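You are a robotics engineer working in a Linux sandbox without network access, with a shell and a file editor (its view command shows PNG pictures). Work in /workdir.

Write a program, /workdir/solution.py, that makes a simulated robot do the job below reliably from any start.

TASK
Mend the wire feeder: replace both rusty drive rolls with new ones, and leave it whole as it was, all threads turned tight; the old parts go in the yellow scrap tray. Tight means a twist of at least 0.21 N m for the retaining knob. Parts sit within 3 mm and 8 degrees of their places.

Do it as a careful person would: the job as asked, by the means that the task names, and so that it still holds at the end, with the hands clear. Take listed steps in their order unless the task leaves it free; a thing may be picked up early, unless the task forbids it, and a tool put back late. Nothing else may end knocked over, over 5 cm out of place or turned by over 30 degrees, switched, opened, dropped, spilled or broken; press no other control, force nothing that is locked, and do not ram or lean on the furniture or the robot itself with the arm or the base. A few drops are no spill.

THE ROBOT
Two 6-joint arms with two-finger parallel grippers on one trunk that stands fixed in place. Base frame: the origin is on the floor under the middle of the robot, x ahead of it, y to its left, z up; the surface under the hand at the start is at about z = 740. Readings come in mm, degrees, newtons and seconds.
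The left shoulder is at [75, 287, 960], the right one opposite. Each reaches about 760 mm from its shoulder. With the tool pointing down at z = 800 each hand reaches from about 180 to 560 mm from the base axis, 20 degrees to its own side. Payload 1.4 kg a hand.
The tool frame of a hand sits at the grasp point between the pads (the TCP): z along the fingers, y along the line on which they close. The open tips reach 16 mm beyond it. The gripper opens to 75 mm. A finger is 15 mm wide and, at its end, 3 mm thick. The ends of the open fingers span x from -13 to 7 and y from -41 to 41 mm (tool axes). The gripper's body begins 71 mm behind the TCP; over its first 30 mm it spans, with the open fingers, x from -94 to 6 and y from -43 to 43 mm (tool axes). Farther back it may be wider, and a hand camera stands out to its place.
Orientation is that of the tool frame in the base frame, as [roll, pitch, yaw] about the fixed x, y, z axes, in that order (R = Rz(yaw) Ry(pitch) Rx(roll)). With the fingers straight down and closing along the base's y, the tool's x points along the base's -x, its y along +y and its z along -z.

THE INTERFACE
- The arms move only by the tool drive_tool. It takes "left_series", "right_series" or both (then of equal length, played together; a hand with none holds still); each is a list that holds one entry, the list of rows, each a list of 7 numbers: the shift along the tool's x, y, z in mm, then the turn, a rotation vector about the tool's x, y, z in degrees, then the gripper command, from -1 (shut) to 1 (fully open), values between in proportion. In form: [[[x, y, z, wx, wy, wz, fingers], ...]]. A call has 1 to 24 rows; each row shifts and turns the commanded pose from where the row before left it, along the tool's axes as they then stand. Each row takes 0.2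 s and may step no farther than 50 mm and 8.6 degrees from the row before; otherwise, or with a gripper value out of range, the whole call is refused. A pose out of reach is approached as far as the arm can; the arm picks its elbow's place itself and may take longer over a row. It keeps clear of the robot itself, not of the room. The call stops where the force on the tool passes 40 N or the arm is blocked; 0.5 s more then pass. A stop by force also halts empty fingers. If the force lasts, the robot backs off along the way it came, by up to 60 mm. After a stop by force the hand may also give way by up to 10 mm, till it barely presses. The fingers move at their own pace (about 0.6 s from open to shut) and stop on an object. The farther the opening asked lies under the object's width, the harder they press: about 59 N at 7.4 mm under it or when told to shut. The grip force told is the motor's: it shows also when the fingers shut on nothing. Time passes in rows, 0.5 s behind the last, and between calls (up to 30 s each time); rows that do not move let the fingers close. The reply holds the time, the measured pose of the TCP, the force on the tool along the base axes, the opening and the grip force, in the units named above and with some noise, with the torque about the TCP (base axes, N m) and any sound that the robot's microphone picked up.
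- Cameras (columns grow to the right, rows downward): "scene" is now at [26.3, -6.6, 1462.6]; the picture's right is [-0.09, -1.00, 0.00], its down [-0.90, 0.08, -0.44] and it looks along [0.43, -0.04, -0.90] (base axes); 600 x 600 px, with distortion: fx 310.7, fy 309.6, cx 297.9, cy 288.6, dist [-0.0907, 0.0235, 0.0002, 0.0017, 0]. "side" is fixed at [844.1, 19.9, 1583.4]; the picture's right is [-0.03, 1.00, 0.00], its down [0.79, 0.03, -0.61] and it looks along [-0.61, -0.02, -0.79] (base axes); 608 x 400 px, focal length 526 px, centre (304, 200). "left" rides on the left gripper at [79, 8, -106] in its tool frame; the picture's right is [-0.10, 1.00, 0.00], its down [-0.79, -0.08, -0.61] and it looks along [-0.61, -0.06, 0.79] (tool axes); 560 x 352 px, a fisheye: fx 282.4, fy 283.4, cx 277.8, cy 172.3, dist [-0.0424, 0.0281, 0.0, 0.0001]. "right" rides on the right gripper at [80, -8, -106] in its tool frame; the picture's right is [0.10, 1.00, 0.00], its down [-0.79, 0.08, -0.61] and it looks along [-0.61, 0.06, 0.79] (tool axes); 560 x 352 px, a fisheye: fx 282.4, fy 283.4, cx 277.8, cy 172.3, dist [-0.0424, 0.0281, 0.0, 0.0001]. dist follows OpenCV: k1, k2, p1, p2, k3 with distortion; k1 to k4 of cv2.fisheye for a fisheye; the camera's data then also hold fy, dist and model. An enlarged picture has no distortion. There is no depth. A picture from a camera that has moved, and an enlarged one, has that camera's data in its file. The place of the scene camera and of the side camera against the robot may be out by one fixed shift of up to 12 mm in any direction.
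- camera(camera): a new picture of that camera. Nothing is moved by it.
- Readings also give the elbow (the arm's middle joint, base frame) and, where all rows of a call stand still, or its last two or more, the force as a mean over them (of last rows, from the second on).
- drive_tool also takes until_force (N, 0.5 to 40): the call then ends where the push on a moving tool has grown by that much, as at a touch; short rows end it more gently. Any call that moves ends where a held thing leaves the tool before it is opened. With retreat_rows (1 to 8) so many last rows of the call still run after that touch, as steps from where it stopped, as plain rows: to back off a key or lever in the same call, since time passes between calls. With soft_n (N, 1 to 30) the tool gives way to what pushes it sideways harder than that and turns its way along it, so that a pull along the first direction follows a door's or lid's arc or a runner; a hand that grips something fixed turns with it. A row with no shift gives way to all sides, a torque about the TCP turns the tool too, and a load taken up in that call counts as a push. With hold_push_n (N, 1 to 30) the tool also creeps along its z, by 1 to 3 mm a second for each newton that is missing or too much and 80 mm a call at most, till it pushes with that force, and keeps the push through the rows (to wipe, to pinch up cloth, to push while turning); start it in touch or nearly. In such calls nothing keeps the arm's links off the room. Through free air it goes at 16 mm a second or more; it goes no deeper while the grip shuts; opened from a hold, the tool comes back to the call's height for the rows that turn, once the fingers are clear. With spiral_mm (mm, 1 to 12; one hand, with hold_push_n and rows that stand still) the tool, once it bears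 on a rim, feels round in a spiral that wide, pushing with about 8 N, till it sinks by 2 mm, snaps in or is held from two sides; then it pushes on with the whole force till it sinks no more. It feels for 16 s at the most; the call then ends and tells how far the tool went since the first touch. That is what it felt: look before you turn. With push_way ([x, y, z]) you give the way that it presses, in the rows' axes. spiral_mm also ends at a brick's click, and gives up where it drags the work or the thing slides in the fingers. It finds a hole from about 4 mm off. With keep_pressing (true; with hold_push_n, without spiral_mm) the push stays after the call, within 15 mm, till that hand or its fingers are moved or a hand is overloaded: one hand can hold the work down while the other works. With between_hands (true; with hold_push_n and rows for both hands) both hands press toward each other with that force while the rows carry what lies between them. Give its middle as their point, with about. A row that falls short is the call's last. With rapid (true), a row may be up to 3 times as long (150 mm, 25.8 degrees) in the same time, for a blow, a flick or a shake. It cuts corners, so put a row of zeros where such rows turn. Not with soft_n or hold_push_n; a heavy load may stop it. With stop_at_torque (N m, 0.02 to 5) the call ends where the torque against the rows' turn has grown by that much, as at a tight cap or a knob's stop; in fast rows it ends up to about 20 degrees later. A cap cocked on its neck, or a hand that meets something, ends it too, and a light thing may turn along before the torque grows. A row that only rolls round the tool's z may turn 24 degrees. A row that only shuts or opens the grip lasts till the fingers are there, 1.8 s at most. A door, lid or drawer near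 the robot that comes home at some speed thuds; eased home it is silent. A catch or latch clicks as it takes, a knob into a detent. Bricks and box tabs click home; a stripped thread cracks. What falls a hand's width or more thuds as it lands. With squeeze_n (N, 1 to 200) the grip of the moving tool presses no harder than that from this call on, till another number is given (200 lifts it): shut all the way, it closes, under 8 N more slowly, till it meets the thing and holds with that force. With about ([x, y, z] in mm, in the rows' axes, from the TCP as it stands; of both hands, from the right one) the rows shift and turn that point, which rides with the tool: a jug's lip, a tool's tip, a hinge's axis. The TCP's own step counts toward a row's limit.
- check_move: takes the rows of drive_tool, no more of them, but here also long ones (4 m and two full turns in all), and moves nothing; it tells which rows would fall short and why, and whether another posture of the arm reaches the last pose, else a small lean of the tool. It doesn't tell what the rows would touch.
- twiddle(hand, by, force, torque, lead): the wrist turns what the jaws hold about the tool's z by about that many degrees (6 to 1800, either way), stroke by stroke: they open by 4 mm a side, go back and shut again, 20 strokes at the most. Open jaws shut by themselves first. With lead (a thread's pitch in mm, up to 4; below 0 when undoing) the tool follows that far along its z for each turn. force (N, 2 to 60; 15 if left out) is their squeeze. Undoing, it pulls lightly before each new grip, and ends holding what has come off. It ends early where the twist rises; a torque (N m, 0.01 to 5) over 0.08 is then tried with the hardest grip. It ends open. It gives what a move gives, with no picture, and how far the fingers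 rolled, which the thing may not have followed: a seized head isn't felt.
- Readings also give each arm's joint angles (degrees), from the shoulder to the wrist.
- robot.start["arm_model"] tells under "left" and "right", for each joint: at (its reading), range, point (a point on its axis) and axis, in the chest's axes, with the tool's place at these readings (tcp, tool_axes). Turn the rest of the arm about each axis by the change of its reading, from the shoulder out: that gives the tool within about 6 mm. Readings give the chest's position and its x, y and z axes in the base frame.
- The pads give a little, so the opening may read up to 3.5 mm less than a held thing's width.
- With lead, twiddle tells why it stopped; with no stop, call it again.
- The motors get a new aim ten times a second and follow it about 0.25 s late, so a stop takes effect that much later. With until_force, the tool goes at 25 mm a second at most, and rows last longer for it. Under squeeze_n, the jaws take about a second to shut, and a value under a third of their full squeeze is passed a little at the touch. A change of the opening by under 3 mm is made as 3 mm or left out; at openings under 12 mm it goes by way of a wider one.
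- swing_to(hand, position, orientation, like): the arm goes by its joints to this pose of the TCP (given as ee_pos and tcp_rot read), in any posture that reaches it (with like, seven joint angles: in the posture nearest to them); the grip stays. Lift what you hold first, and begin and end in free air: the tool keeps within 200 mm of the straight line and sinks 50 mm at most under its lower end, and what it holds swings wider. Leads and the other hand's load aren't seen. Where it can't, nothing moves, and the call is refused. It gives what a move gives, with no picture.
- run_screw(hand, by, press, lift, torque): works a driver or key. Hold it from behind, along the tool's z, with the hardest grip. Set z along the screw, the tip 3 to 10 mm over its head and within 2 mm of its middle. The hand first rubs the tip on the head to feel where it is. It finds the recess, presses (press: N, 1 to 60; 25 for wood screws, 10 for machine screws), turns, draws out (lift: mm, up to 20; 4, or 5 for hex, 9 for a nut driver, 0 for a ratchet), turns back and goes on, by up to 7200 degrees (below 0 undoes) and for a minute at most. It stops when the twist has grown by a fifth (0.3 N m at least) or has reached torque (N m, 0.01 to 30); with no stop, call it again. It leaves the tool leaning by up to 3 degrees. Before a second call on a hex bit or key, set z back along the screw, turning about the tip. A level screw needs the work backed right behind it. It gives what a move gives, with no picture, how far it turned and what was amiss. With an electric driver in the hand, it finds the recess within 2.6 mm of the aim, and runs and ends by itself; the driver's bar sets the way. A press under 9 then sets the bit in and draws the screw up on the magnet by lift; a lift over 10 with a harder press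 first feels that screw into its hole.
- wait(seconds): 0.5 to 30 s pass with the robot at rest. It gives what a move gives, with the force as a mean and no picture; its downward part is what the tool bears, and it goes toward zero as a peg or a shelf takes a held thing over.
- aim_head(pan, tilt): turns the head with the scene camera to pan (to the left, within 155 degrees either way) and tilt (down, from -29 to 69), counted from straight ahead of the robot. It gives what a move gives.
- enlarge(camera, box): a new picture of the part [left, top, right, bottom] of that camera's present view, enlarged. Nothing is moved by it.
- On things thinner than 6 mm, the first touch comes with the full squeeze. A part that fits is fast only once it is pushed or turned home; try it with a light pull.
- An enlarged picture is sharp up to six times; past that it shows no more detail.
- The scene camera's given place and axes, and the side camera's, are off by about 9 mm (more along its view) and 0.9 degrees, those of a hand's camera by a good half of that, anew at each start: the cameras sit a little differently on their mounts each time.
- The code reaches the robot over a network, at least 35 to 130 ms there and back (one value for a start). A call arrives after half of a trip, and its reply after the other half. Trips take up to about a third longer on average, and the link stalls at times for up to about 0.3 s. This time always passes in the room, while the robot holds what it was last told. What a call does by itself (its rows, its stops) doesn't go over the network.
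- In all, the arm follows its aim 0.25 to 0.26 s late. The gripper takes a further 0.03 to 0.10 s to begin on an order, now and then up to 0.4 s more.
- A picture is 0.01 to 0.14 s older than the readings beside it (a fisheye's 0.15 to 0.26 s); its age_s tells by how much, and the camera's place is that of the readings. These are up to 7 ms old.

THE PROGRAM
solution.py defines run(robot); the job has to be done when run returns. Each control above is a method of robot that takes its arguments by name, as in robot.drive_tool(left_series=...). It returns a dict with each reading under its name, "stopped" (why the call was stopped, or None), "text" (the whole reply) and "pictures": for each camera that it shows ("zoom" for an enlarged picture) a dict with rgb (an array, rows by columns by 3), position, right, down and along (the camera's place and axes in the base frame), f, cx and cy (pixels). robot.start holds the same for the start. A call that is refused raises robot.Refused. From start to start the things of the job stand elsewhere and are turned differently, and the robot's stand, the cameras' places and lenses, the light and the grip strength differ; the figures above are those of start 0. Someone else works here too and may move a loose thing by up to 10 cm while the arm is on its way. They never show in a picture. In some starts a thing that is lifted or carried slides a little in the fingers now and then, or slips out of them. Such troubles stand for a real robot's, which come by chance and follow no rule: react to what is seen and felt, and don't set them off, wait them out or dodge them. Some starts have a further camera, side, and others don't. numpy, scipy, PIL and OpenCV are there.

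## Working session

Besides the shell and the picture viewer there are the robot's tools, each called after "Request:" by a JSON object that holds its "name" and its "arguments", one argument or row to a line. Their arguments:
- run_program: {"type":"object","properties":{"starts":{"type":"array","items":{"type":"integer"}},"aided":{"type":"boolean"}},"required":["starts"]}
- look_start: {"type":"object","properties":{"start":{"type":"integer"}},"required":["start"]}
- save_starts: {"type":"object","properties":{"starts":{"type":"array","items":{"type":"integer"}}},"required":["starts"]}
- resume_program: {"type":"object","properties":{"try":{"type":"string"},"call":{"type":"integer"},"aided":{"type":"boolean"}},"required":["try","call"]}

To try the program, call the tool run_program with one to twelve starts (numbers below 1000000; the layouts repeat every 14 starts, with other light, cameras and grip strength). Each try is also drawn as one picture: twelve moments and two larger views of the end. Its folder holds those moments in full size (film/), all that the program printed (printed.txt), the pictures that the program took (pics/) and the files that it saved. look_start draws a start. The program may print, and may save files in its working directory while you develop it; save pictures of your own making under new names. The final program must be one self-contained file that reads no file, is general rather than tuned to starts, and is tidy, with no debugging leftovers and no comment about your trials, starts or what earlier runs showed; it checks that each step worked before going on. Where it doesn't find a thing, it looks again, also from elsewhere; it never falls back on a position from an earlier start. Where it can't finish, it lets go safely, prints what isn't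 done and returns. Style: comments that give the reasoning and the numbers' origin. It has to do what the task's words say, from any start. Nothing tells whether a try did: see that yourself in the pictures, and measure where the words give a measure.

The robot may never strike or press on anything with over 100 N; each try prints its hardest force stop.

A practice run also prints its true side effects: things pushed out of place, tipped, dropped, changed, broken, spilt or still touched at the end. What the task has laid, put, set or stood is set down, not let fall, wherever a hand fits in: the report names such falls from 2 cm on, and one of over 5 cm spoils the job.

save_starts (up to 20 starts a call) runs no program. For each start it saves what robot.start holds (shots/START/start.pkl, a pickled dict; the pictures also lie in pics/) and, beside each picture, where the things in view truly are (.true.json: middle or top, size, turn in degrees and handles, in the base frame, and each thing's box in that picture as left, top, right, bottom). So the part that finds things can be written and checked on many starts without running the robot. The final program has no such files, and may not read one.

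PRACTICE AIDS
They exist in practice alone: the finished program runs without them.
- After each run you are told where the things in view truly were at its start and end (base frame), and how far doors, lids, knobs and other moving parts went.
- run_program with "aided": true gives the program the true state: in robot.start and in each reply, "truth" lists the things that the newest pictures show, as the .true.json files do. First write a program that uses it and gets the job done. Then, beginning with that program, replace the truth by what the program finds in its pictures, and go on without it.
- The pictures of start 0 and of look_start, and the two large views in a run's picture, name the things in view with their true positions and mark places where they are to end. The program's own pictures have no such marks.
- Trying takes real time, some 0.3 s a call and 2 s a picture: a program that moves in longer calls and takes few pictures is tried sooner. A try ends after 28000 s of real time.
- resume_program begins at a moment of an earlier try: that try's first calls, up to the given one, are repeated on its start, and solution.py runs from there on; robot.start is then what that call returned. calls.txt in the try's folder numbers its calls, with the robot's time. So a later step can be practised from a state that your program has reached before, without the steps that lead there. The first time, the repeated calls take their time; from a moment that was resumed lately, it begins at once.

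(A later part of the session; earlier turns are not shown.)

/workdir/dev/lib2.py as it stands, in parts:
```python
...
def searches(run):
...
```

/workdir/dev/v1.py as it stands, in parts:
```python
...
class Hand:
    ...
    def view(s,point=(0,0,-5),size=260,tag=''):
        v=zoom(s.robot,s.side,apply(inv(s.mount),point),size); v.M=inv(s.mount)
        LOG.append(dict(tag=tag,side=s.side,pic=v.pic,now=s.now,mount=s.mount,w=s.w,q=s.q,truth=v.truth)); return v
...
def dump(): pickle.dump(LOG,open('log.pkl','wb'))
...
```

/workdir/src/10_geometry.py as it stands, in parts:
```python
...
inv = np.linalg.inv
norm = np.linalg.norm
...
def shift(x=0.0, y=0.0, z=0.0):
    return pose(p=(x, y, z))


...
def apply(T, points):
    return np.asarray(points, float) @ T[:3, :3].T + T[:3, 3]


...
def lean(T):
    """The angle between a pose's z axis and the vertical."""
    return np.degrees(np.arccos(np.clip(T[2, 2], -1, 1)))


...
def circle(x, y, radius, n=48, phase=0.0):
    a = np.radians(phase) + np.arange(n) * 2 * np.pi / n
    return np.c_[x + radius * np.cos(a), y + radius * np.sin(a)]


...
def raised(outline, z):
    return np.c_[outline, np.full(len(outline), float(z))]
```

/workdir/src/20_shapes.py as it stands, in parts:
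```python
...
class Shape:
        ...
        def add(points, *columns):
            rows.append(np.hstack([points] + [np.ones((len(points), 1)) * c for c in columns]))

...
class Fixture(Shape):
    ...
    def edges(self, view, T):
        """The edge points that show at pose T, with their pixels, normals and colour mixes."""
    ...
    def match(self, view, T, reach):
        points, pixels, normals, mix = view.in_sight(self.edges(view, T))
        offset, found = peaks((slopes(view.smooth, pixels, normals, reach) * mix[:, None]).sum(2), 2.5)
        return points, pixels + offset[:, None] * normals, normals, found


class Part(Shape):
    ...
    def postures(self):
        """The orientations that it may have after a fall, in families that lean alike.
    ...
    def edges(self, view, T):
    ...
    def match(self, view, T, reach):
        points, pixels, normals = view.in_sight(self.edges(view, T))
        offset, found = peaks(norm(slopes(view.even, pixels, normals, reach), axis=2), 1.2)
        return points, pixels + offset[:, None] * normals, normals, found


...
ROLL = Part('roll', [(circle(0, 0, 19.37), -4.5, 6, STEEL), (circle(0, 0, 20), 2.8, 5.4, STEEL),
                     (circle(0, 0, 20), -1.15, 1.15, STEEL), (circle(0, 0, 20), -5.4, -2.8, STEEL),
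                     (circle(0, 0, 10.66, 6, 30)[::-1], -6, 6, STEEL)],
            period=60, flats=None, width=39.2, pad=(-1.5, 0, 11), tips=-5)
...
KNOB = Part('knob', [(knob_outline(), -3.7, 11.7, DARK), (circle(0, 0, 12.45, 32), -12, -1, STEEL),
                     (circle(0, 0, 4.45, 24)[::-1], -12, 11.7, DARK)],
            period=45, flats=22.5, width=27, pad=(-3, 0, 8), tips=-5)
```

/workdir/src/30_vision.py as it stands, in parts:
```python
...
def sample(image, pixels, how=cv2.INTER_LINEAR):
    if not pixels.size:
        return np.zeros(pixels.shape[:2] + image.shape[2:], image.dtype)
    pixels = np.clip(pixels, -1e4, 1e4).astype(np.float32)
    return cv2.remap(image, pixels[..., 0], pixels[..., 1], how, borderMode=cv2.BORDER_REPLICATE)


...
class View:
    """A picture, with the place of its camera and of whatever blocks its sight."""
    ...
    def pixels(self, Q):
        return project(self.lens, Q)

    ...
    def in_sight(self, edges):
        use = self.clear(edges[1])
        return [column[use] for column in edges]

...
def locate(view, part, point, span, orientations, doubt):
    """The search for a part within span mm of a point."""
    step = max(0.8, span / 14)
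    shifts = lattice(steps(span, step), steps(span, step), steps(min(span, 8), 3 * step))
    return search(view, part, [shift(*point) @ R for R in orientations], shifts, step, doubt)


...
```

```bash
cd /workdir && cat src/60_job.py
```

```text
# ---------------------------------------------------------------- the job

SIDES = {1: 'left', -1: 'right'}
THREAD = 6 * PITCH      # how far above its seat a knob meets the thread
# Twice the 0.21 N m asked for, and under a third of what the thread is known to bear.
TWIST = 0.42
TWIST_RISE = 0.021      # N m for each degree that the hand is sent on once the knob is seated


class Job:

    def __init__(self, robot):
        self.robot = robot
        self.hands = [Hand(robot, side) for side in SIDES.values()]
        self.bench = Bench(robot)
        self.tries = Counter()

    def prepare(self):
        """Finds the feeder, and has each hand learn where it truly is against it."""
        self.withdraw(*self.hands)
        self.bench.find_feeder()
        self.bench.survey()
        for hand in self.hands:
            hand.base = self.bench.base
        for hand in self.hands[::-1]:
            for station in ((300, 330, 880, 20), (250, 450, 880, 40), (300, 250, 900, -20)):
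                self.go(hand, hand.station(*station))
                if hand.calibrate():
                    break
            else:
                raise Setback(f'the {hand.side} camera does not show its fingers')
            self.take_bearings(hand)
        # The hands tell better than the scene camera where the robot's platform is.
        self.bench.base = shift(*np.mean([hand.errors[6:] for hand in self.hands], axis=0)) @ self.bench.base

    def take_bearings(self, hand):
        """Has a hand look at the feeder from several places, till a look agrees with those before."""
        views = [spin(hand.bearing(np.eye(4)) + turn) @ shift(-back, 0, z) @ aim(0, 15)
                 for turn, back, z in ((0, 60, 190), (-25, 110, 170), (25, 80, 170), (0, 140, 180),
                                       (-20, 170, 170), (20, 160, 170), (0, 200, 190))]
        looks = 0
        for T in views:
            if hand.reaches(T, 45) and self.bench.obstacles(None, 20).free(T, finger_points(60)):
                self.go(hand, T, 60)
                before = hand.now
                if hand.fix(self.bench.feeder(), 45):
                    looks += 1
                    if looks > 1 and norm(gap(before, hand.now)[:3]) < 6:
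                        return
        if not looks:
            raise Setback(f'the {hand.side} camera does not show the feeder')

    # ---- getting about

    def travel(self, hand, T, opening=None):
        known = self.bench.base is not None
        hand.travel(T, opening, [self.bench.obstacles(None, margin) for margin in (20, 8, 0) if known])

    def withdraw(self, *hands):
        """Sends hands out to their own sides, clear of each other and of the scene camera's view."""
        for hand in hands:
            T = hand.station(200, 540, 960, 50)
            if norm(gap(hand.now, T)[:3]) > 60:
                self.travel(hand, T)

    def go(self, hand, T, opening=None):
        """Only one hand at a time is over the table."""
        self.withdraw(*(other for other in self.hands if other is not hand))
        self.travel(hand, T, opening)

    def fix(self, hand):
        if over_feeder(hand.now) and not hand.fix(self.bench.feeder()):
            raise Setback(f'the {hand.side} camera does not show the feeder')

    # ---- picking up and setting down

    def approach(self, thing, planner):
        """Hovers over a thing till it is seen where the plan has it."""
        for _ in range(4):
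            plan = planner()
            hand = plan.hand
            self.go(hand, shift(z=HOVER) @ plan.start @ plan.grasp, thing.part.width + OPEN)
            self.fix(hand)
            seen = hand.find(thing.part, plan.start, 8 if shaft_at(plan.start) else 20)
            if seen is None:
                if not (thing.skin == RUST and shaft_at(thing.pose)):
                    thing.pose = None
                raise Setback(f'the {thing.name} is not where it was')
            if LEVEL < lean(plan.start) < 180 - LEVEL:
                seen = seen @ spin(-heading(inv(plan.start) @ seen))    # how it is rolled doesn't matter
            thing.pose, step = self.bench.resting(thing.part, seen), gap(plan.start, seen)
            if norm(step[:2]) < 8 and norm(step[3:]) < 8:
                plan.start = seen
                return plan
        raise Setback(f'the {thing.name} is seen in a new place each time')

    def reach_round(self, hand, T):
        hand.move(shift(z=20) @ T)
        hand.settle(shift(z=20) @ T, 1.5, 3)
        hand.move(T, 10)
        hand.settle(T, 1.2)

    def lift(self, plan):
        hand, thing, tool = plan.hand, plan.thing, plan.start @ plan.grasp
        self.reach_round(hand, tool)
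        hand.clasp(thing, plan.start)
        thing.pose, thing.carried, hand.grasp = None, True, plan.grasp
        hand.move(shift(z=HOVER) @ tool, 6)
        hand.check()

    def pick(self, thing, goals):
        """Gets a thing into a hand that can take it to one of the goals. Where no
        hand reaches both ends, it changes hands on the table."""
        if thing in self.bench.missing():
            raise Setback(f'the {thing.name} is not to be found')
        planner = partial(Plan, self.bench, self.hands, thing, goals)
        try:
            plan = planner()
        except OutOfReach:
            plan = self.pick(thing, [self.halfway(thing, goals)])
            self.set_down(plan.hand, plan.goal)
        if not thing.carried:
            plan = self.approach(thing, planner)
            self.lift(plan)
        return plan

    def halfway(self, thing, goals):
        """A place on the table to which one hand can take a thing, and from which one can take it on."""
        for T in self.bench.table_places(thing)[:12]:
            with suppress(OutOfReach):
                Plan(self.bench, self.hands, thing, [T])
                Plan(self.bench, self.hands, Thing(thing.skin, T), goals)
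                return T
        raise Setback(f'no hand can bring the {thing.name} to its place')

    def bring(self, hand, T):
        """Carries the held thing to T, and sees how it now sits in the hand."""
        self.go(hand, hand.tool_for(T))
        hand.check()
        self.fix(hand)
        if not hand.measure():
            raise Setback(f'the {hand.held.name} is not seen in the hand')

    def let_go(self, hand, T):
        hand.held.pose = T
        hand.release()

    def lower(self, hand, T):
        """Lowers the held thing to T and on till it is felt to stand, and lets go."""
        hand.move(hand.tool_for(shift(z=8) @ T), 15)
        free = hand.force[2]
        for depth in (5, 11, 17, 23):
            hand.move(hand.tool_for(shift(z=-depth) @ T), 4)
            hand.check()
            if hand.force[2] > free + 5 or hand.carried[2, 3] > T[2, 3] - depth + 5:
                break
        self.let_go(hand, shift(*hand.carried[:2, 3], T[2, 3]) @ spin(heading(hand.carried)))

    def set_down(self, hand, T):
        self.bring(hand, shift(z=HOVER) @ T)
        self.lower(hand, T)

    def put_aside(self, hand, tilt):
        """Lays the held thing on a bare part of the table with the tool at this tilt,
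        and sees how it comes to rest."""
        thing = hand.held
        room, fingers = self.bench.obstacles(thing, 4), finger_points(thing.part.width + OPEN)
        for place, turn in product(self.bench.table_places(thing), (0, -45, 45)):
            tool = shift(*place[:2, 3]) @ aim(hand.bearing(place) + turn, tilt) @ shift(*-hand.load[:3, 3])
            tool[2, 3] -= apply(tool, np.vstack([fingers, apply(hand.load, thing.part.hull)]))[:, 2].min()
            if room.free(tool, fingers) and hand.reaches(tool, 35):
                self.go(hand, shift(z=HOVER) @ tool)
                hand.check()
                self.lower(hand, tool @ hand.load)
                return self.take_stock()
        raise Setback(f'there is no place to lay the {thing.name}')

    def rescue(self, thing):
        plan = self.approach(thing, partial(Rescue, self.bench, self.hands, thing))
        self.lift(plan)
        self.put_aside(plan.hand, plan.tilt)

    def line_up(self, hand, T):
        """Holds the part at T, just over a shaft, to within the play that it has there."""
        self.bring(hand, shift(z=20) @ T)
        hand.move(hand.tool_for(T), 10)
        self.fix(hand)
        hand.settle(hand.tool_for(T), 0.6, 1.5)
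        hand.check()

    # ---- the rolls

    def scrap(self, roll):
        plan = self.pick(roll, self.bench.tray_places(roll))
        hand = plan.hand
        tool = hand.tool_for(plan.goal)
        self.go(hand, shift(*tool[:2, 3], 160) @ spin(heading(tool @ spin(90)) - 90) @ shift(-60) @ aim(0, 5))
        hand.check()
        tray = self.bench.find_tray(hand.look())
        if tray is None or norm(gap(tray, self.bench.tray)[:2]) > 20:
            raise Setback('the tray is not where it was')
        self.set_down(hand, plan.goal)

    def fit_roll(self, roll, side):
        plan = self.pick(roll, [seat(side, ROLL_SEAT)])
        hand, T = plan.hand, plan.goal
        # Straight down first; a roll that sits on the hexagon is rocked and turned a little.
        wiggles = [np.eye(4)] + [spin(60 * k) @ shift(1.5) @ spin(7 * (-1) ** k - 60 * k) for k in range(6)]
        for _ in range(3):
            self.line_up(hand, shift(z=HEX_TOP + ROLL.half + 3 - ROLL_SEAT) @ T)
            for wiggle in wiggles:
                for _ in range(3):
                    before = hand.carried[2, 3]
                    hand.move(hand.tool_for(shift(z=max(before - 10 - ROLL_SEAT, -6)) @ T @ wiggle), 4)
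                    hand.check()
                    if hand.carried[2, 3] > before - 2:
                        break
                if hand.carried[2, 3] < ROLL_SEAT + 3:
                    self.let_go(hand, T)
                    self.inspect(hand, roll)
                    return
            hand.move(shift(z=25) @ hand.now, 6)
        raise Setback('the roll does not go on')

    def inspect(self, hand, thing):
        """Sees that a thing sits within the 3 mm and 8 degrees asked for, if need be from further up."""
        for again in (False, True):
            if again:
                hand.move(shift(z=25) @ hand.now @ spin(15 * np.sign(hand.q[5])), 10)
            self.fix(hand)
            seen = hand.find(thing.part, thing.pose, 8)
            if seen is not None and norm(gap(seen, thing.pose)[:3]) < 2.8 and lean(seen) < 6:
                return
        thing.pose, thing.tight = None, False
        raise Setback(f'the {thing.name} is not seen on its seat')

    # ---- the knobs

    def take_off(self, knob):
        """Unscrews a knob and stands it on the feeder's plate."""
        side = shaft_at(knob.pose)
        places = self.bench.plate_places(knob, side) + self.bench.table_places(knob)[:6]
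        plan = self.approach(knob, partial(Plan, self.bench, self.hands, knob, places))
        hand, grasp, sweep = plan.hand, plan.grasp, plan.sweep
        K = seat(side, plan.start[2, 3]) @ spin(heading(plan.start))
        hand.swivel(shift(z=HOVER) @ K, grasp, 0, -sweep)
        self.reach_round(hand, K @ spin(-sweep) @ grasp)
        hand.held, hand.load, lead = knob, inv(grasp), np.zeros(3)
        for _ in range(int(9 * 180 / sweep)):
            before = hand.carried[2, 3]
            lead += 0.6 * gap(hand.carried, K)[:3]
            hand.swivel(K, grasp, -sweep, sweep, (2, 12), KNOB.width - 8)
            hand.check()
            if hand.carried[2, 3] > before + 3:
                hand.move(shift(z=16) @ hand.now, 8)
                if hand.carried[2, 3] > before + 10:
                    break
            K = shift(z=PITCH * sweep / 180) @ K
            hand.swivel(shift(*lead) @ K, grasp, sweep, -sweep, (2, 0), KNOB.width + OPEN)
        else:
            raise Setback('the knob does not come off')
        knob.pose, knob.carried, knob.tight, hand.grasp = None, True, False, grasp
        self.set_down(hand, plan.goal)

    def fit_knob(self, knob, side):
        plan = self.pick(knob, [seat(side, KNOB_SEAT)])
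        hand, sweep = plan.hand, plan.sweep
        K = shift(z=THREAD) @ plan.goal
        for _ in range(5):
            self.line_up(hand, shift(z=5) @ K @ spin(sweep))
            # Aiming 6 mm too low presses with about 5 N, but also sends the soft arm aside.
            lead = np.zeros(2)
            for _ in range(4):
                hand.move(hand.tool_for(shift(*lead, -6) @ K @ spin(sweep)), 4)
                miss = gap(hand.carried, K)[:2]
                if norm(miss) < 1.2:
                    break
                lead += 0.7 * miss
            hand.swivel(shift(*lead) @ K, inv(hand.load), sweep, -sweep, (-6, -7), turn=12)
            # A knob that has taken the thread stays where it is under a light pull.
            before = hand.carried[2, 3]
            hand.move(shift(z=13) @ hand.now, 4)
            hand.check()
            if hand.carried[2, 3] < before + 5:
                break
        else:
            raise Setback('the knob does not take the thread')
        K = shift(z=-PITCH * sweep / 180) @ K
        knob.pose, knob.carried = K, False
        hand.relax()
        hand.swivel(K, plan.grasp, -sweep, sweep, opening=KNOB.width + OPEN)
        self.screw_down(plan, K, 5 * 360 - 4 * sweep)

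    def screw_down(self, plan, K, free):
        """Turns a knob till it is tight: in whole strokes for the free degrees, then in
        steps so small that the twist can't rise much past its aim in one of them."""
        hand, knob, grasp, sweep = plan.hand, plan.thing, plan.grasp, plan.sweep
        hand.held, hand.load, lead = knob, inv(grasp), np.zeros(3)
        readings, twist = [], 0.0
        for _ in range(int(8 * 180 / sweep)):
            lead += 0.6 * gap(hand.carried, K)[:3]
            angle = sweep
            while angle > -sweep and not knob.tight:
                step = min(angle + sweep, max(free, np.clip((TWIST - twist) / TWIST_RISE, 2, 15)))
                hand.swivel(K, grasp, angle, angle - step, (-1, -1), KNOB.width - 8)
                hand.check()
                angle, free = angle - step, free - step
                readings.append(hand.torque[2])
                # The wrist's own friction is what was read while the knob ran free.
                twist = readings[-1] - np.clip(np.median(readings), 0, 0.15)
                knob.tight = twist > TWIST - 0.05
                if twist > 0.1:
                    free = 0
            if knob.tight:
                break
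            K = shift(z=max(-PITCH * sweep / 180, KNOB_SEAT - K[2, 3])) @ K
            hand.swivel(shift(*lead) @ K, grasp, -sweep, sweep, opening=KNOB.width + OPEN)
        else:
            raise Setback('the knob does not get tight')
        knob.pose = seat(shaft_at(K), KNOB_SEAT) @ spin(heading(hand.carried))
        hand.release()
        self.inspect(hand, knob)

    # ---- the whole

    def spare(self, skin, side):
        """The loose thing to take for a side: one that is in a hand, else the one furthest that way."""
        return max(self.bench.loose(skin), key=lambda thing: (
            thing.carried, -np.inf if thing.pose is None else side * thing.pose[1, 3]))

    def steps(self):
        """What is still to do, in the leaflet's order: words, and the step where it can be taken."""
        bench = self.bench
        knobs, rolls = ({side: bench.fitted(part, side) for side in SIDES} for part in (KNOB, ROLL))
        new = {side: bool(roll) and roll.skin == STEEL and not bench.fallen(roll) for side, roll in rolls.items()}
        done = {side: new[side] and bool(knob) and knob.tight for side, knob in knobs.items()}
        for thing in filter(bench.fallen, bench.standing()):
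            yield f'picking up a fallen {thing.name}', partial(self.rescue, thing)
        for side, name in SIDES.items():
            if knobs[side] and not done[side]:
                yield f'taking the {name} knob off', partial(self.take_off, knobs[side])
        for roll in bench.loose(RUST):
            if not bench.in_tray(roll.pose):
                yield 'scrapping a loose rusty roll', partial(self.scrap, roll)
        for side, name in SIDES.items():
            if rolls[side] and rolls[side].skin == RUST:
                yield f'scrapping the {name} rusty roll', not knobs[side] and partial(self.scrap, rolls[side])
        for side, name in SIDES.items():
            if not new[side]:
                roll = not rolls[side] and not knobs[side] and self.spare(STEEL, side)
                yield f'fitting the {name} new roll', roll and partial(self.fit_roll, roll, side)
        for side, name in SIDES.items():
            if not done[side]:
                knob = new[side] and not knobs[side] and self.spare(DARK, side)
                yield f'fitting the {name} knob', knob and partial(self.fit_knob, knob, side)

    def take_stock(self):
        """Frees the hands and finds the parts; those that the scene camera
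        doesn't show are looked for with the hands' cameras."""
        for hand in self.hands:
            if hand.held and not (hand.held.carried and hand.holds()):
                hand.release()
        self.withdraw(*self.hands)
        self.bench.survey()
        for lookout, hand in product(range(3), self.hands):
            T = [hand.station(300, 330, 960, -60), hand.station(300, 260, 960, 20),
                 spin(hand.bearing(np.eye(4))) @ shift(-70, 0, 200) @ aim(0, 0)][lookout]
            if self.bench.missing() and not hand.held and hand.reaches(T, 35):
                spots = self.bench.changes if over_feeder(T @ shift(-70)) else None
                self.go(hand, T, 75)
                self.bench.find_parts(hand, spots or self.bench.table_spots(hand.look()))

    def unload(self, but=None):
        """Lays what the hands still carry on the table."""
        for hand in self.hands:
            if hand.held and hand.held is not but:
                self.put_aside(hand, np.degrees(np.arcsin(-hand.now[2, 0])))

    def attempt(self, words, step):
        try:
            step()
            return True
        except (Setback, self.robot.Refused) as setback:
            print(f'Setback in {words}: {setback}.')
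            return False

    def mend(self):
        """Takes the first step that can be taken, till none is left; after a setback it takes stock."""
        while True:
            words, step = next(((w, s) for w, s in self.steps() if s and self.tries[w] < 5), (None, None))
            if step is None:
                return
            self.tries[words] += 1
            if not self.attempt(words, lambda: (self.unload(but=step.args[0]), step())):
                self.attempt('taking stock', self.take_stock)


def run(robot):
    job = Job(robot)
    if job.attempt('finding the feeder', job.prepare):
        for _ in range(2):      # the last look may turn up more to do
            job.mend()
            job.attempt('emptying the hands', job.unload)
            job.attempt('checking the work', job.take_stock)
            if not any(job.steps()):
                break
    left = [words for words, _ in job.steps()]
    print('Not done: ' + '; '.join(left) + '.' if left else 'Both rolls are replaced and both knobs are tight.')
```

```bash
cd /workdir && diff /tmp/src_v1/50_bench.py src/50_bench.py | grep '^<' ; echo ------; diff /tmp/src_v1/30_vision.py src/30_vision.py | grep '^<'; echo -----;  diff /tmp/src_v1/35_table.py src/35_table.py | grep '^<'; cat dev/lib2.py dev/t33.py dev/main.py dev/drop.py dev/mk.sh dev/sum.sh
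```

```text
<     return int(np.sign(T[1, 3])) if T is not None and norm([T[0, 3], abs(T[1, 3]) - SHAFT_Y]) < 5 else 0
<         if self.skin == RUST:
<         return circle(x, y, self.part.radius + 0.5, 16), z - self.part.half, z + self.part.half + 1, PLAIN
<         self.base = self.tray = None
<     def missing(self, skin):
<         return [thing for thing in self.things if thing.skin == skin and thing.pose is None and not thing.carried]
< 
<     def find_parts(self, eye, view):
<         """Looks for the missing parts on the table and in the tray: round spots
<         of their colours that prove to have their shape when enlarged."""
<         taken = top.bulk | (XS[:, None] < -200) | (abs(YS) > 600)
<         for skin, mask, radius in ((RUST, top.brown, 20), (DARK, top.dark, 15), (STEEL, top.odd & ~top.brown, 20)):
<             for T in top.spots(mask, radius, (-9, -2), (7, 13), 0.4):
<                 if (self.missing(skin) and not taken[tuple(cells(T[:3, 3]))]
<                         and all(norm(gap(T, thing.pose)[:2]) > 20 for thing in self.standing())):
<                     thing = self.missing(skin)[0]
<                     z = (TRAY_FLOOR if self.in_tray(T) else 0) + thing.part.half
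<                     T = eye.find(thing.part, shift(*T[:2, 3], z), 12)
<                     if T is not None:
<                         thing.pose = shift(*T[:2, 3], z) @ spin(heading(T))
<         """Takes stock with the scene camera, while the arms are out of its way."""
<         self.find_parts(self.head, view)
<         points = lattice(steps(200, 40), steps(280, 40), [thing.part.half])
------
<         """The pose of a part that stands within span mm of near, or None."""
<         view = self.look(near[:3, 3], part.radius + span + 10, self.screens(near[:3, 3]))
<         step = max(0.8, span / 14)
<         guesses = [near @ spin(turn) for turn in steps(part.period / 2, 7.5)]
<         shifts = lattice(steps(span, step), steps(span, step), steps(min(span, 8), 3 * step))
<         T, share = search(view, part, guesses, shifts, step, (5, 5, 5, 1, 1, 10))
<         return T if share > 0.5 else None
-----
<         self.z, pixels = z, view.pixels(Q)
<         rgb = sample(view.smooth, pixels)
<         light = rgb.sum(2)
<         # Differences between the shares of red, green and blue, which shadows hardly change.
<         tint = -np.diff(rgb, axis=2) / (light[..., None] + 30)
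<         self.red = tint[..., 0] > 0.24
<         self.yellow = tint[..., 1] > 0.18
<         self.brown = (tint.sum(2) > 0.12) & ~self.red & ~self.yellow
<         table = np.median(np.c_[tint[around], light[around]], axis=0) if around.any() else np.zeros(3)
<         self.odd = (norm(tint - table[:2], axis=2) > 0.045) & ~self.yellow
<         self.dark = self.odd & ~self.brown & ~self.red & (light < 0.6 * table[2])
<     def spots(self, mask, size, on, off, least):
<         """The poses, best first, where mask is set on one band and not on another.
<         The bands are given in mm outside the outline of a circle (size is its
<         radius) or of a rectangle (size is its two sides).
<         mask = np.where(self.seen, mask, 0.4).astype(np.float32)
<         side = steps((size if is_round else norm(size) / 2) + 1.5 * max(*off, 0), CELL)
<             a, b = ((outside >= low) & (outside <= high) for low, high in (on, off))
<             scores.append(cv2.filter2D(mask, -1, a / a.sum() - b / b.sum()))
import sys,os,glob,pickle,time; sys.path.insert(0,'/workdir/dev')
from mont import mont
for f in sorted(glob.glob('/workdir/src/*.py')): exec(compile(open(f).read(),f,'exec'))
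exec(compile(open('/workdir/dev/hooks.py').read(),'/workdir/dev/hooks.py','exec'))
def drawm(view,T,shape,R=2,gamma=.7):
    im=(255*(view.rgb[...,::-1]/255.)**gamma).astype(np.uint8).copy()
    P,tg,n,found=shape.match(view,T,R); u=view.pixels(apply(T,P)); e=((tg-u)*n).sum(1)
    for p,x,s in zip(u,e,found): cv2.circle(im,tuple((p*8).round().astype(int)),8,(0,255,0) if abs(x)<1 and s else (255,0,255),-1,cv2.LINE_AA,3)
    return im
def traced(tap):
    g=globals(); g['OFFLINE']=True; g['TAP']=tap; exec(compile(open('/workdir/dev/hooks2.py').read(),'/workdir/dev/hooks2.py','exec'),g)
def searches(run):
    out=[]
    with open(f'/workdir/runs/{run}/searches.pkl','rb') as f:
        while True:
            try: n,lens,place,b,name,a,r=pickle.load(f)
            except (EOFError,pickle.UnpicklingError): break
            lens['rgb']=cv2.imdecode(np.frombuffer(lens['rgb'],np.uint8),1); v=View(lens,place); v.blocked=np.unpackbits(b)[:v.blocked.size].reshape(v.blocked.shape)
            out.append((n,v,globals()[name.upper()],a,r))
    return out
def shot(S,**k):
    n,view,shape,a,r=S; im=drawm(view,inv(view.place)@r[0],shape,**k); im[view.blocked>0]//=2
    cv2.putText(im,f'{n} {r[1]:.2f}',(5,25),0,.8,(0,255,255),2); return im
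"""For each survey: what was found that isn't at a usual place, against the truth (in the feeder's frame)."""
import re,sys,glob
FE=[(395,0),(445,0),(495,0),(445,50),(495,100),(395,50),(445,100),(345,-50),(345,0),(345,100),(395,100),(445,-100),(445,0),(445,-100)]
for f in sorted(sum((glob.glob(f'/workdir/runs/{b}/log.txt') for b in sys.argv[1:]),[])):
    s=int(f.split('start')[1].split('/')[0]); F=FE[s%14]; print('##',f.split('/')[-2]); last=None; sv=None; lastT=set(); lastS=set(); seen=set()
    for l in open(f):
        if l.startswith('DROP') or 'STOP' in l: print(' ',l.strip())
        if 'RESCUE' in l or 'SETBACK' in l:
            t=re.sub(r"\['<.*|\[\d+ \d+s\]|__init__|!!!!! SETBACK",'',l.strip())
            if t!=last and 'dropped' not in t: print('   ',t[:150])
            last=t
        if ' survey ' in l: sv=l; n=l.split()[0]
        if l.startswith('TRUTH') and sv:
            T={f"{a.split()[0][:3]}({float(x)-F[0]:.0f},{float(y)-F[1]:.0f},{float(z)-740:.0f})t{t}" for a,x,y,z,t in re.findall(r'(drive roll|retaining knob|rusty drive roll) \[([-\d.]+), ([-\d.]+), ([-\d.]+)\] y\S+ t(\d+)',l)}
            S=[]
            for p in sv.split(' l',1)[1].split(' ',1)[1].split('; '):
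                m=re.match(r'(\w+).*?\[([^\]]*)\] h\S+ l([\d.]+)',p)
                S.append((m.group(1),[float(v) for v in m.group(2).split()],float(m.group(3))) if m else (p.split()[0],None,0))
            TT=[(k,[float(v) for v in re.search(r'\((.*)\)',k).group(1).split(',')],int(k.split(')t')[1])) for k in T]
            odd=[k for k,p,t in TT if 8<t<172 or k[:3]=='ret' and t>8 or not any(q and max(abs(a-b) for a,b in zip(p,q))<4 and l<10 for _,q,l in S)]
            bad=[f'{k}{q and tuple(round(v) for v in q)}l{l:.0f}' for k,q,l in S if not q or l>0 or not any(max(abs(a-b) for a,b in zip(p,q))<4 for _,p,_ in TT)]
            key=(tuple(sorted(odd)),tuple(sorted(bad)))
            if (odd or bad) and key not in seen: print('  ',n,'true',*odd,'| found',*bad)
            seen.add(key); sv=None

# ---- checkpoints and truth
import copy
def _save(job,tag):
    class P(pickle.Pickler):
        def persistent_id(s,o):
            return 'robot' if o is job.robot else 'KNOB' if o is KNOB else 'ROLL' if o is ROLL else None
        def reducer_override(s,o):
            if isinstance(o,type) and o.__name__ in ('Job','Hand','Bench','Eye','Thing','Chain'): return (str,(o.__name__,))
            return NotImplemented
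    def flat(o):
        if o is job.robot: return ('@robot',)
        if o is KNOB or o is ROLL: return ('@part',o.name.upper())
        if isinstance(o,(Job,Hand,Bench,Eye,Thing,Chain,View)): return ('@obj',type(o).__name__,id(o),{k:flat(v) for k,v in o.__dict__.items()})
        if isinstance(o,list): return [flat(v) for v in o]
        return o
    pickle.dump(flat(job),open(f'state_{TAP.n}.pkl','wb'))
def _load(path,robot):
    seen={}
    def un(o):
        if isinstance(o,tuple) and o and isinstance(o[0],str):
            if o[0]=='@robot': return robot
            if o[0]=='@part': return globals()[o[1]]
            if o[0]=='@obj':
                if o[2] not in seen:
                    x=seen[o[2]]=object.__new__(globals()[o[1]]); x.__dict__.update({k:un(v) for k,v in o[3].items()})
                return seen[o[2]]
        if isinstance(o,list): return [un(v) for v in o]
        return o
    return un(pickle.load(open(path,'rb')))
_attempt=Job.attempt
def attempt(s,words,step):
    say(f'===== [{TAP.n}] {words}'); _save(s,words); t0=time.time()
    def st():
        try: step()
        except Exception as e:
            import traceback; say('!!!!! SETBACK',repr(e),[f.name for f in traceback.extract_tb(e.__traceback__) if f.name not in('g','st','play')]); raise
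    r=_attempt(s,words,st)
    if 'truth' in TAP.__dict__: say('TRUTH',truth())
    return r
Job.attempt=attempt
_line=Job.line_up
def line_up(s,hand,T):
    _line(s,hand,T)
    if 'truth' in TAP.__dict__: say('LINED',truth('retaining knob' if hand.held.part is KNOB else 'drive roll'))
Job.line_up=line_up
_run=run
RESUME=None
def run(robot):
    global TAP
    TAP=Tap(robot)
    if not RESUME: return _run(TAP)
    job=_load(f'/workdir/runs/{RESUME[0]}/state_{RESUME[1]}.pkl',TAP); TAP.n=RESUME[1]
    _J=Job.__new__
    Job.__init__=lambda s,r:s.__dict__.update(job.__dict__); Job.prepare=RESUME[2] if RESUME[2:] else (lambda s:None)
    _run(TAP)
_s2=search
SF=None if globals().get('OFFLINE') else open('searches.pkl','wb')
def search(view,shape,*a,**k):
    r=_s2(view,shape,*a,**k)
    if SF and isinstance(shape,Part):
        lens=dict(view.lens,rgb=cv2.imencode('.png',view.rgb)[1].tobytes())
        pickle.dump((TAP.n,lens,view.place,np.packbits(view.blocked),shape.name,a,r),SF); SF.flush()
    return r

# ---- injected drops: the fingers open by accident at a random row of a carry
import random
DROP={}
_send=Arm.send
def send(s,steps,**o):
    if not DROP:
        rng=DROP['rng']=random.Random(int(abs(TAP.start['left_ee_pos'][0]*1000)+TAP.start['left_ee_pos'][2]*10)); DROP['left']={'knob':2,'rusty roll':1,'new roll':1}; DROP['seen']=set()
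    rng=DROP['rng']
    if s.held and s.held.carried and not o and len(steps)>3 and DROP['left'][s.held.name] and not DROP.get('busy') and rng.random()<P_DROP:
        DROP['left'][s.held.name]-=1; k=rng.randrange(1,len(steps)); w=s.held.part.width+14
        say('DROP',s.held.name,'row',k,'of',len(steps))
        _send(s,steps[:k]+[(q,w) for q,_ in steps[k:k+3]]+[(None,w)]*3)
        raise Setback('dropped')
    return _send(s,steps,**o)
Arm.send=send
P_DROP=.3
_rescue=Job.rescue
def rescue(s,t):
    DROP['busy']=1
    try: return _rescue(s,t)
    finally: DROP['busy']=0
Job.rescue=rescue
#!/bin/bash
# usage: mk.sh [dev runner]; without an argument builds the final file
cd /workdir
python3 - "$@" <<'PY'
import glob,sys
s='\n\n\n'.join(open(f).read().strip('\n') for f in sorted(glob.glob('src/*.py')))+'\n'
if sys.argv[1:]: s+=open('dev/hooks.py').read()+''.join(open(f).read() for f in sys.argv[1:])
compile(s,'solution.py','exec'); open('solution.py','w').write(s); print(len(s.splitlines()),'lines')
PY
#!/bin/bash
# sum.sh NNN: setbacks and final truth of each try of a batch
cd /workdir/runs
for d in $1_start*; do echo "## $d: $(tail -1 $d/printed.txt | cut -c1-150)"; grep -e 'SETBACK' -e '=====' $d/log.txt | grep -B1 SETBACK | grep -v '^--' | cut -c1-${2:-210}; done
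```

```bash
cd /workdir && cat dev/hooks.py dev/hooks2.py; ls runs | tail -20; du -sh runs; df -h . | tail -1
```

```text
# ======================= development only =======================
import pickle, os, time
np.set_printoptions(precision=2, suppress=True, linewidth=220)
class Tap:
    """Logs every call; replays the first calls of an earlier log."""
    def __init__(s, robot, replay=None, upto=0):
        s.robot = robot; s.Refused = getattr(robot, 'Refused', RuntimeError); s.old = []; s.n = 0
        s.f = open('calls.pkl', 'wb') if robot is not None else None
        if replay:
            s.old = load_calls(replay); s.start = s.old[0][2]; s.old = s.old[1:upto + 1]
        else: s.start = robot.start
        s.keep('start', {}, s.start); s.last = s.start
    def keep(s, name, kw, r):
        if s.f is None: return
        r = dict(r); r['pictures'] = {k: dict(p, rgb=cv2.imencode('.png', np.asarray(p['rgb']))[1].tobytes()) for k, p in r.get('pictures', {}).items()}
        pickle.dump((name, kw, r), s.f); s.f.flush()
    def __getattr__(s, name):
        def call(**kw):
            if s.n < len(s.old):
                n0, kw0, r = s.old[s.n]
                if n0 != name: raise RuntimeError(f'replay: call {s.n + 1} was {n0}, now {name}')
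                if name == 'drive_tool':
                    for side, arm in ARMS.items():
                        k = side + '_series'
                        if k in kw:
                            for row in kw[k][0][::-1]: arm.command = arm.command @ inv(pose(rot(row[3:6]), row[:3]))
                            for row in kw0[k][0]: arm.command = arm.command @ pose(rot(row[3:6]), row[:3])
                kw = kw0
            elif s.robot is None: raise EOFError
            else: r = getattr(s.robot, name)(**kw)
            s.n += 1; s.keep(name, kw, r); s.last = r
            if r.get('truth'): s.truth = r['truth']
            if 'time' in r: s.t = r['time']
            if r.get('stopped'): print(f'   [{s.n}] STOP', r['stopped'])
            for k in r:
                if 'sound' in k or 'heard' in k: print(f'   [{s.n}] SOUND', r[k])
            return r
        return call
def load_calls(path):
    out = []
    with open(path if path.endswith('.pkl') else f'/workdir/runs/{path}/calls.pkl', 'rb') as f:
        while True:
            try: n, kw, r = pickle.load(f)
            except (EOFError, pickle.UnpicklingError): break
            for p in r['pictures'].values(): p['rgb'] = cv2.imdecode(np.frombuffer(p['rgb'], np.uint8), 1)
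            out.append((n, kw, r))
    return out
ARMS = {}
_init = Arm.__init__
def _arm_init(s, robot, side): _init(s, robot, side); ARMS[side] = s
Arm.__init__ = _arm_init
def show(a, tag=''):
    print(f'[{a.robot.n}] {tag:8s} t={a.robot.__dict__.get("t",0):.1f} now', a.now[:3, 3], 'lag', gap(a.reading, a.command), 'F', a.force, 'T', a.torque, 'w', a.width)
def things(t, name):
    t = t['truth'] if 'truth' in t else t; t = t['things'] if isinstance(t, dict) else t
    return [o for o in t if o['name'] == name]
def tr(t, name): return [(o['centre'], o['yaw'], o['tilt']) for o in things(t, name)]

# ---- tracing
LOGF=open('log.txt','w') if not globals().get('OFFLINE') else None
def say(*a):
    print(*a,file=LOGF,flush=True)
def ps(T): return None if T is None else f'{T[:3,3].round(1)} h{heading(T):.1f} l{lean(T):.1f}'
def ts(T): return f'{T[:3,3].round(1)} yaw{wrap(heading(T@spin(90))-90):.0f} t{180-lean(T):.0f}'
SH=[]
def _wrapf(name):
    f=globals()[name]
    def g(*a,**k):
        r=f(*a,**k); SH.append((name[0],round(r[1],2))); return r
    return g
_fit0=fit; _search0=search
def search(*a,**k):
    n=len(SH); r=_search0(*a,**k); del SH[n:]; SH.append(('s',round(r[1],2))); return r
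def fit(*a,**k):
    r=_fit0(*a,**k); SH.append(('f',round(r[1],2))); return r
def stamp(o):
    r=getattr(o,'robot',None) or TAP; return f'[{r.n} {r.__dict__.get("t",0):.0f}s]'
def trace(cls,name,fmt):
    f=getattr(cls,name)
    def g(s,*a,**k):
        SH.clear(); pre=s.now if isinstance(s,Arm) else None; n0=TAP.n
        r=f(s,*a,**k); say(stamp(s),getattr(s,'side',getattr(s,'name',''))[:1],name,fmt(s,r,pre,*a),*( [' '.join(f'{a}{b*100:.0f}' for a,b in SH)] if SH else []),*([f'({TAP.n-n0} calls)'] if TAP.n-n0>1 else [])); SH.clear(); return r
    setattr(cls,name,g)
def st(s): return f'{ts(s.now)} lag{gap(s.reading,s.command).round(1)} F{s.force} Tz{s.torque[2]} w{s.width}'+(f' held {ps(s.carried)}' if s.held else '')
trace(Hand,'calibrate',lambda s,r,p:r)
trace(Hand,'fix',lambda s,r,p,*a:f'{r} {gap(p,s.now).round(1)}')
trace(Eye,'find',lambda s,r,p,part,near,span:f'{part.name} near {near[:3,3].round()} -> {ps(r)}')
trace(Hand,'measure',lambda s,r,p:f'{r} load {s.load[:3,3].round(1)} carried {ps(s.carried)}')
trace(Arm,'settle',lambda s,r,p,T,*a:f'{r} {gap(s.now,T).round(1)}')
trace(Arm,'move',lambda s,r,p,T,*a:f'miss{gap(s.now,T)[:3].round(1)} {st(s)}')
trace(Arm,'travel',lambda s,r,p,T,*a:f'{ts(s.now)} miss{gap(s.now,T).round()} w{s.width}')
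trace(Arm,'grip',lambda s,r,p,*a:st(s))
trace(Bench,'survey',lambda s,r,p:f'tray {ps(s.tray)} '+'; '.join(f'{t.name} {ps(t.pose)}' for t in s.things))
trace(Bench,'find_feeder',lambda s,r,p:f'feeder at {ps(inv(s.base))}')
trace(Bench,'find_tray',lambda s,r,p,v:ps(r))
trace(Plan,'__init__',lambda s,r,p,*a:f'{s.thing.name} {s.hand.side} m{s.room.margin} sweep{s.sweep} from {None if s.start is None else ts(s.start@s.grasp)} to {ts(s.goal@s.grasp)}')
_play=Arm.play
def play(s,rows,opening=None,**o):
    r=_play(s,rows,opening,**o)
    if o: say(stamp(s),s.side[0],'play',len(rows),*o,st(s))
    return r
Arm.play=play
def truth(name=None):
    t=TAP.truth; t=t['things'] if isinstance(t,dict) else t
    return '; '.join(f"{o['name']} {o['centre']} y{o['yaw']} t{o.get('tilt')}" for o in t if 'centre' in o and (name is None or o['name']==name))
trace(Rescue,'__init__',lambda s,r,p,*a:f'RESCUE {s.thing.name} {s.hand.side} m{s.room.margin} {ps(s.start)} tool {ts(s.start@s.grasp)} end tilt {s.tilt:.0f}')
trace(Bench,'find_parts',lambda s,r,p,eye,spots:f'{eye.name} spots {[tuple(int(v) for v in T[:2,3]) for T in spots]} missing {[t.name for t in s.missing()]}')
020_start52
020_start53
021_start48
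022_start48
023_start54
023_start55
023_start56
023_start57
023_start58
023_start59
023_start60
023_start61
023_start62
023_start63
023_start64
023_start65
024_start70
024_start71
024_start72
024_start73
5.3G	runs
/dev/vda        252G  7.0G   75G   9% /
```

```bash
cd /workdir && cat > dev/t34.py <<'EOF'
"""Labelled close-ups from surveys: (run, call, view, spot, truths near the spot)."""
from lib2 import *
FE=[(395,0),(445,0),(495,0),(445,50),(495,100),(395,50),(445,100),(345,-50),(345,0),(345,100),(395,100),(445,-100),(445,0),(445,-100)]
out=[]
for run in sys.argv[2:]:
    s=int(run.split('start')[1]); F=np.array([*FE[s%14],740.])
    truths={}
    with open(f'/workdir/runs/{run}/calls.pkl','rb') as f:
        n=0
        while True:
            try: name,kw,r=pickle.load(f)
            except (EOFError,pickle.UnpicklingError): break
            if name=='enlarge' and r.get('truth'):
                t=r['truth']; t=t['things'] if isinstance(t,dict) else t
                truths[n]=(kw['camera'],[(o['name'],np.array(o['centre'])-F,o.get('tilt')) for o in t if 'centre' in o and ('roll' in o['name'] or 'knob' in o['name'])])
            n+=1
    last=None; seen=set()
    with open(f'/workdir/runs/{run}/searches.pkl','rb') as f:
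        while True:
            try: n,lens,place,b,name,a,r=pickle.load(f)
            except (EOFError,pickle.UnpicklingError): break
            if n==last or tuple(a[3])!=(10,10,10,8,8,12): continue
            last=n; spot=a[0][0][:3,3]; cam,T=truths.get(n,('?',[]))
            near=[(k,p.round(1),t) for k,p,t in T if norm((p-spot)[:2])<45]
            key=(cam,tuple((spot/6).round()),tuple((k,tuple(p.round()),t) for k,p,t in near))
            if key in seen: continue
            seen.add(key); out.append((run,n,cam,lens,place,b,spot,near))
    print(run,len(out))
pickle.dump(out,open(sys.argv[1],'wb'))
EOF
cd dev && python3 t34.py /workdir/dev/closeups.pkl 024_start70 024_start71 024_start72 024_start73 && python3 - <<'EOF'
import pickle,numpy as np
D=pickle.load(open('/workdir/dev/closeups.pkl','rb'))
from collections import Counter
c=Counter()
for run,n,cam,lens,place,b,spot,near in D:
    m=[(k[:3],t) for k,p,t in near if np.linalg.norm((p-spot)[:2])<18]
    c[(cam,'feeder' if spot[2]>50 else 'table',m and (m[0][0],round(m[0][1]/10)*10) or None)]+=1
for k,v in sorted(c.items(),key=str): print(k,v)
EOF
cat mont.py
```

```text
024_start70 13
024_start71 23
024_start72 37
024_start73 57
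('?', 'feeder', None) 2
('?', 'table', None) 5
('scene', 'feeder', ('dri', 0)) 2
('scene', 'feeder', ('ret', 0)) 17
('scene', 'feeder', ('rus', 0)) 2
('scene', 'feeder', ('rus', 120)) 1
('scene', 'feeder', None) 3
('scene', 'table', ('dri', 0)) 12
('scene', 'table', ('ret', 0)) 1
('scene', 'table', ('ret', 90)) 3
('scene', 'table', ('rus', 0)) 5
('scene', 'table', None) 4
#!/usr/bin/env python3
# usage: mont.py cols size files...
import sys,cv2,numpy as np,os
def mont(files,cols=3,size=560,out='/workdir/pics/v.png'):
    ims=[]
    for f in files:
        im=cv2.imread(f) if isinstance(f,str) else f
        k=size/max(im.shape[:2]); im=cv2.resize(im,None,fx=k,fy=k,interpolation=cv2.INTER_AREA if k<1 else cv2.INTER_CUBIC)
        c=np.zeros((size,size,3),np.uint8); c[:im.shape[0],:im.shape[1]]=im[:size,:size]
        if isinstance(f,str): cv2.putText(c,os.path.basename(f)[:-4],(4,14),0,0.5,(0,255,255),1)
        ims.append(c)
    while len(ims)%cols: ims.append(np.zeros((size,size,3),np.uint8))
    cv2.imwrite(out,np.vstack([np.hstack(ims[i:i+cols]) for i in range(0,len(ims),cols)]))
if __name__=='__main__': mont(sys.argv[3:],int(sys.argv[1]),int(sys.argv[2]))
```

```bash
cd /workdir/dev && cat > t35.py <<'EOF'
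from lib2 import *
D=pickle.load(open(sys.argv[1],'rb'))
def mkview(lens,place,b):
    lens=dict(lens); lens['rgb']=cv2.imdecode(np.frombuffer(lens['rgb'],np.uint8),1); v=View(lens,place); v.blocked=np.unpackbits(b)[:v.blocked.size].reshape(v.blocked.shape); return v
def hits(view,part,T):
    P,tg,n,found=part.match(view,T,2); e=((tg-view.pixels(apply(T,P)))*n).sum(1); return (found&(abs(e)<1)).mean() if len(P) else 0,len(P)
def oriented(view,part,T):
    P,px,n=view.in_sight(part.edges(view,T))
    if len(P)<20: return 0
    dx,dy=(cv2.Sobel(view.even,-1,*o,scale=1/8) for o in ((1,0),(0,1)))
    pr=px[None]+np.array([-1,0,1])[:,None,None]*n
    gx,gy=sample(dx,pr),sample(dy,pr)
    a=norm(gx*n[:,:1]+gy*n[:,1:],axis=2); t=norm(-gx*n[:,1:]+gy*n[:,:1],axis=2)
    P,tg,n,found=part.match(view,T,2); e=((tg-px)*n).sum(1)
    return (found&(abs(e)<1)&(a[1]>2*t[1])).mean()
R=[]
for run,n,cam,lens,place,b,spot,near in D:
    v=mkview(lens,place,b); res=[]; t0=time.time()
    for part in (ROLL,KNOB):
        for fam in part.postures():
            l=lean(fam[0]); level=l<1 or l>179
            T,s=locate(v,part,spot,14,fam,(10,10,10,1,1,12) if level else (10,10,10,8,8,12))
            C=inv(v.place)@T
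            ch=np.mean([hits(v,part,shift(*d)@C)[0] for d in raised(circle(0,0,3,6),0)])
            res.append((part.name,level,T,s,ch,oriented(v,part,C)))
    R.append(res)
    f=lambda r:f'{r[0][0]}{tuple(int(x) for x in r[2][:3,3].round())}l{lean(r[2]):.0f} s{r[3]*100:.0f} c{r[4]*100:.0f} o{r[5]*100:.0f}'
    print(len(R)-1,cam[0],[f'{k[:3]}{tuple(int(x) for x in p.round())}t{t:.0f}' for k,p,t in near if norm((p-spot)[:2])<25],'|',f(max((r for r in res if r[1]),key=lambda r:r[3])),'|',f(max((r for r in res if not r[1]),key=lambda r:r[3])),flush=True)
pickle.dump(R,open('res35.pkl','wb')); print(time.time()-t0)
EOF
timeout 570 python3 t35.py closeups.pkl
```

```text
0 s ['dri(-78, 221, 6)t0'] | r(-79, 221, 7)l0 s66 c27 o63 | r(-81, 219, 13)l29 s63 c21 o62
1 s ['dri(-109, -4, 6)t0'] | r(-110, -4, 7)l0 s62 c24 o58 | r(-115, -4, 23)l17 s64 c26 o63
2 s ['dri(-78, 221, 6)t0'] | r(-79, 221, 8)l0 s65 c27 o64 | r(-81, 220, 12)l27 s62 c25 o59
3 s [] | k(69, -286, -1)l178 s42 c24 o17 | k(48, -278, 30)l52 s47 c23 o38
4 s ['ret(-33, 72, 70)t0'] | k(-32, 73, 68)l0 s73 c15 o71 | k(-56, 82, 55)l115 s76 c48 o70
5 s ['ret(-34, -73, 70)t0'] | k(-33, -73, 69)l0 s77 c14 o75 | k(-77, -68, 104)l115 s72 c44 o71
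6 s ['ret(-33, 72, 70)t0'] | k(-32, 73, 67)l0 s75 c15 o72 | k(-51, 71, 70)l115 s65 c27 o56
7 s ['rus(0, -285, 10)t0'] | r(0, -285, 10)l0 s63 c26 o62 | r(-6, -280, 23)l30 s58 c27 o57
8 s ['ret(-34, -73, 70)t0'] | k(-33, -73, 68)l0 s78 c16 o76 | k(-54, -77, 50)l115 s78 c52 o67
9 s ['ret(-34, -73, 70)t0'] | k(-33, -73, 69)l0 s78 c17 o76 | k(-45, -74, 72)l115 s71 c28 o65
10 s ['ret(-33, 72, 70)t0'] | k(-32, 72, 68)l0 s75 c15 o72 | k(-47, 80, 73)l65 s69 c36 o65
11 s ['rus(-11, 0, 72)t0'] | r(-13, 0, 75)l0 s61 c26 o58 | k(-12, 10, 74)l112 s59 c27 o38
12 s ['dri(-67, 246, 6)t0'] | r(-68, 246, 8)l0 s65 c31 o64 | r(-70, 244, 12)l28 s63 c26 o59
13 s ['dri(59, 192, 6)t0'] | r(57, 191, 9)l0 s67 c30 o65 | k(66, 194, -17)l46 s55 c27 o39
14 s ['dri(-107, 324, 6)t0'] | r(-109, 323, 9)l1 s67 c26 o65 | r(-111, 320, 15)l34 s55 c22 o48
15 s [] | k(136, -351, 1)l179 s28 c17 o15 | k(138, -348, 3)l53 s59 c31 o55
16 ? [] | r(57, 191, 9)l0 s67 c30 o65 | r(59, 192, 7)l4 s52 c33 o56
17 ? [] | r(62, -289, 9)l0 s66 c27 o65 | r(56, -286, 17)l32 s46 c25 o44
18 ? [] | r(-109, 323, 9)l1 s67 c26 o65 | k(-104, 331, -19)l46 s54 c21 o40
19 ? [] | k(139, -354, -1)l180 s30 c18 o16 | k(144, -351, -5)l53 s64 c25 o46
20 ? [] | r(56, 191, 10)l0 s66 c30 o64 | r(53, 189, 15)l6 s54 c32 o52
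21 ? [] | k(-30, -67, 68)l0 s81 c16 o78 | k(-46, -66, 62)l118 s70 c48 o67
22 ? [] | k(-34, 76, 67)l0 s76 c15 o74 | k(-78, 78, 105)l63 s84 c40 o81
23 s ['dri(-102, 276, 6)t0'] | r(-103, 276, 8)l0 s69 c30 o68 | k(-109, 278, 10)l66 s52 c23 o36
24 s ['dri(29, 145, 6)t0'] | r(28, 145, 8)l0 s75 c28 o71 | r(35, 147, -1)l12 s52 c29 o46
25 s [] | k(-6, -299, 12)l1 s31 c16 o11 | k(5, -312, -3)l107 s67 c20 o58
26 s ['ret(-30, -67, 70)t0'] | k(-30, -67, 69)l0 s85 c18 o82 | k(-26, -67, 71)l69 s47 c12 o42
27 s ['rus(-36, -200, 10)t0'] | r(-35, -200, 10)l0 s69 c25 o68 | r(-40, -197, 18)l34 s53 c22 o51
28 s ['ret(-31, -69, 70)t0'] | k(-31, -69, 69)l0 s85 c20 o81 | k(-59, -85, 82)l122 s64 c24 o60
29 s ['ret(-31, 72, 70)t0'] | k(-30, 73, 68)l0 s85 c17 o83 | k(-61, 69, 85)l122 s73 c33 o70
30 s ['ret(-31, -69, 70)t0'] | k(-30, -69, 69)l0 s81 c20 o80 | k(-24, -69, 67)l67 s49 c17 o43
31 s ['ret(-31, 72, 70)t0'] | k(-30, 72, 68)l0 s88 c17 o81 | k(-25, 73, 69)l64 s48 c13 o46
32 s [] | k(-5, -34, 69)l179 s43 c24 o34 | k(-19, -44, 76)l89 s51 c17 o37
```

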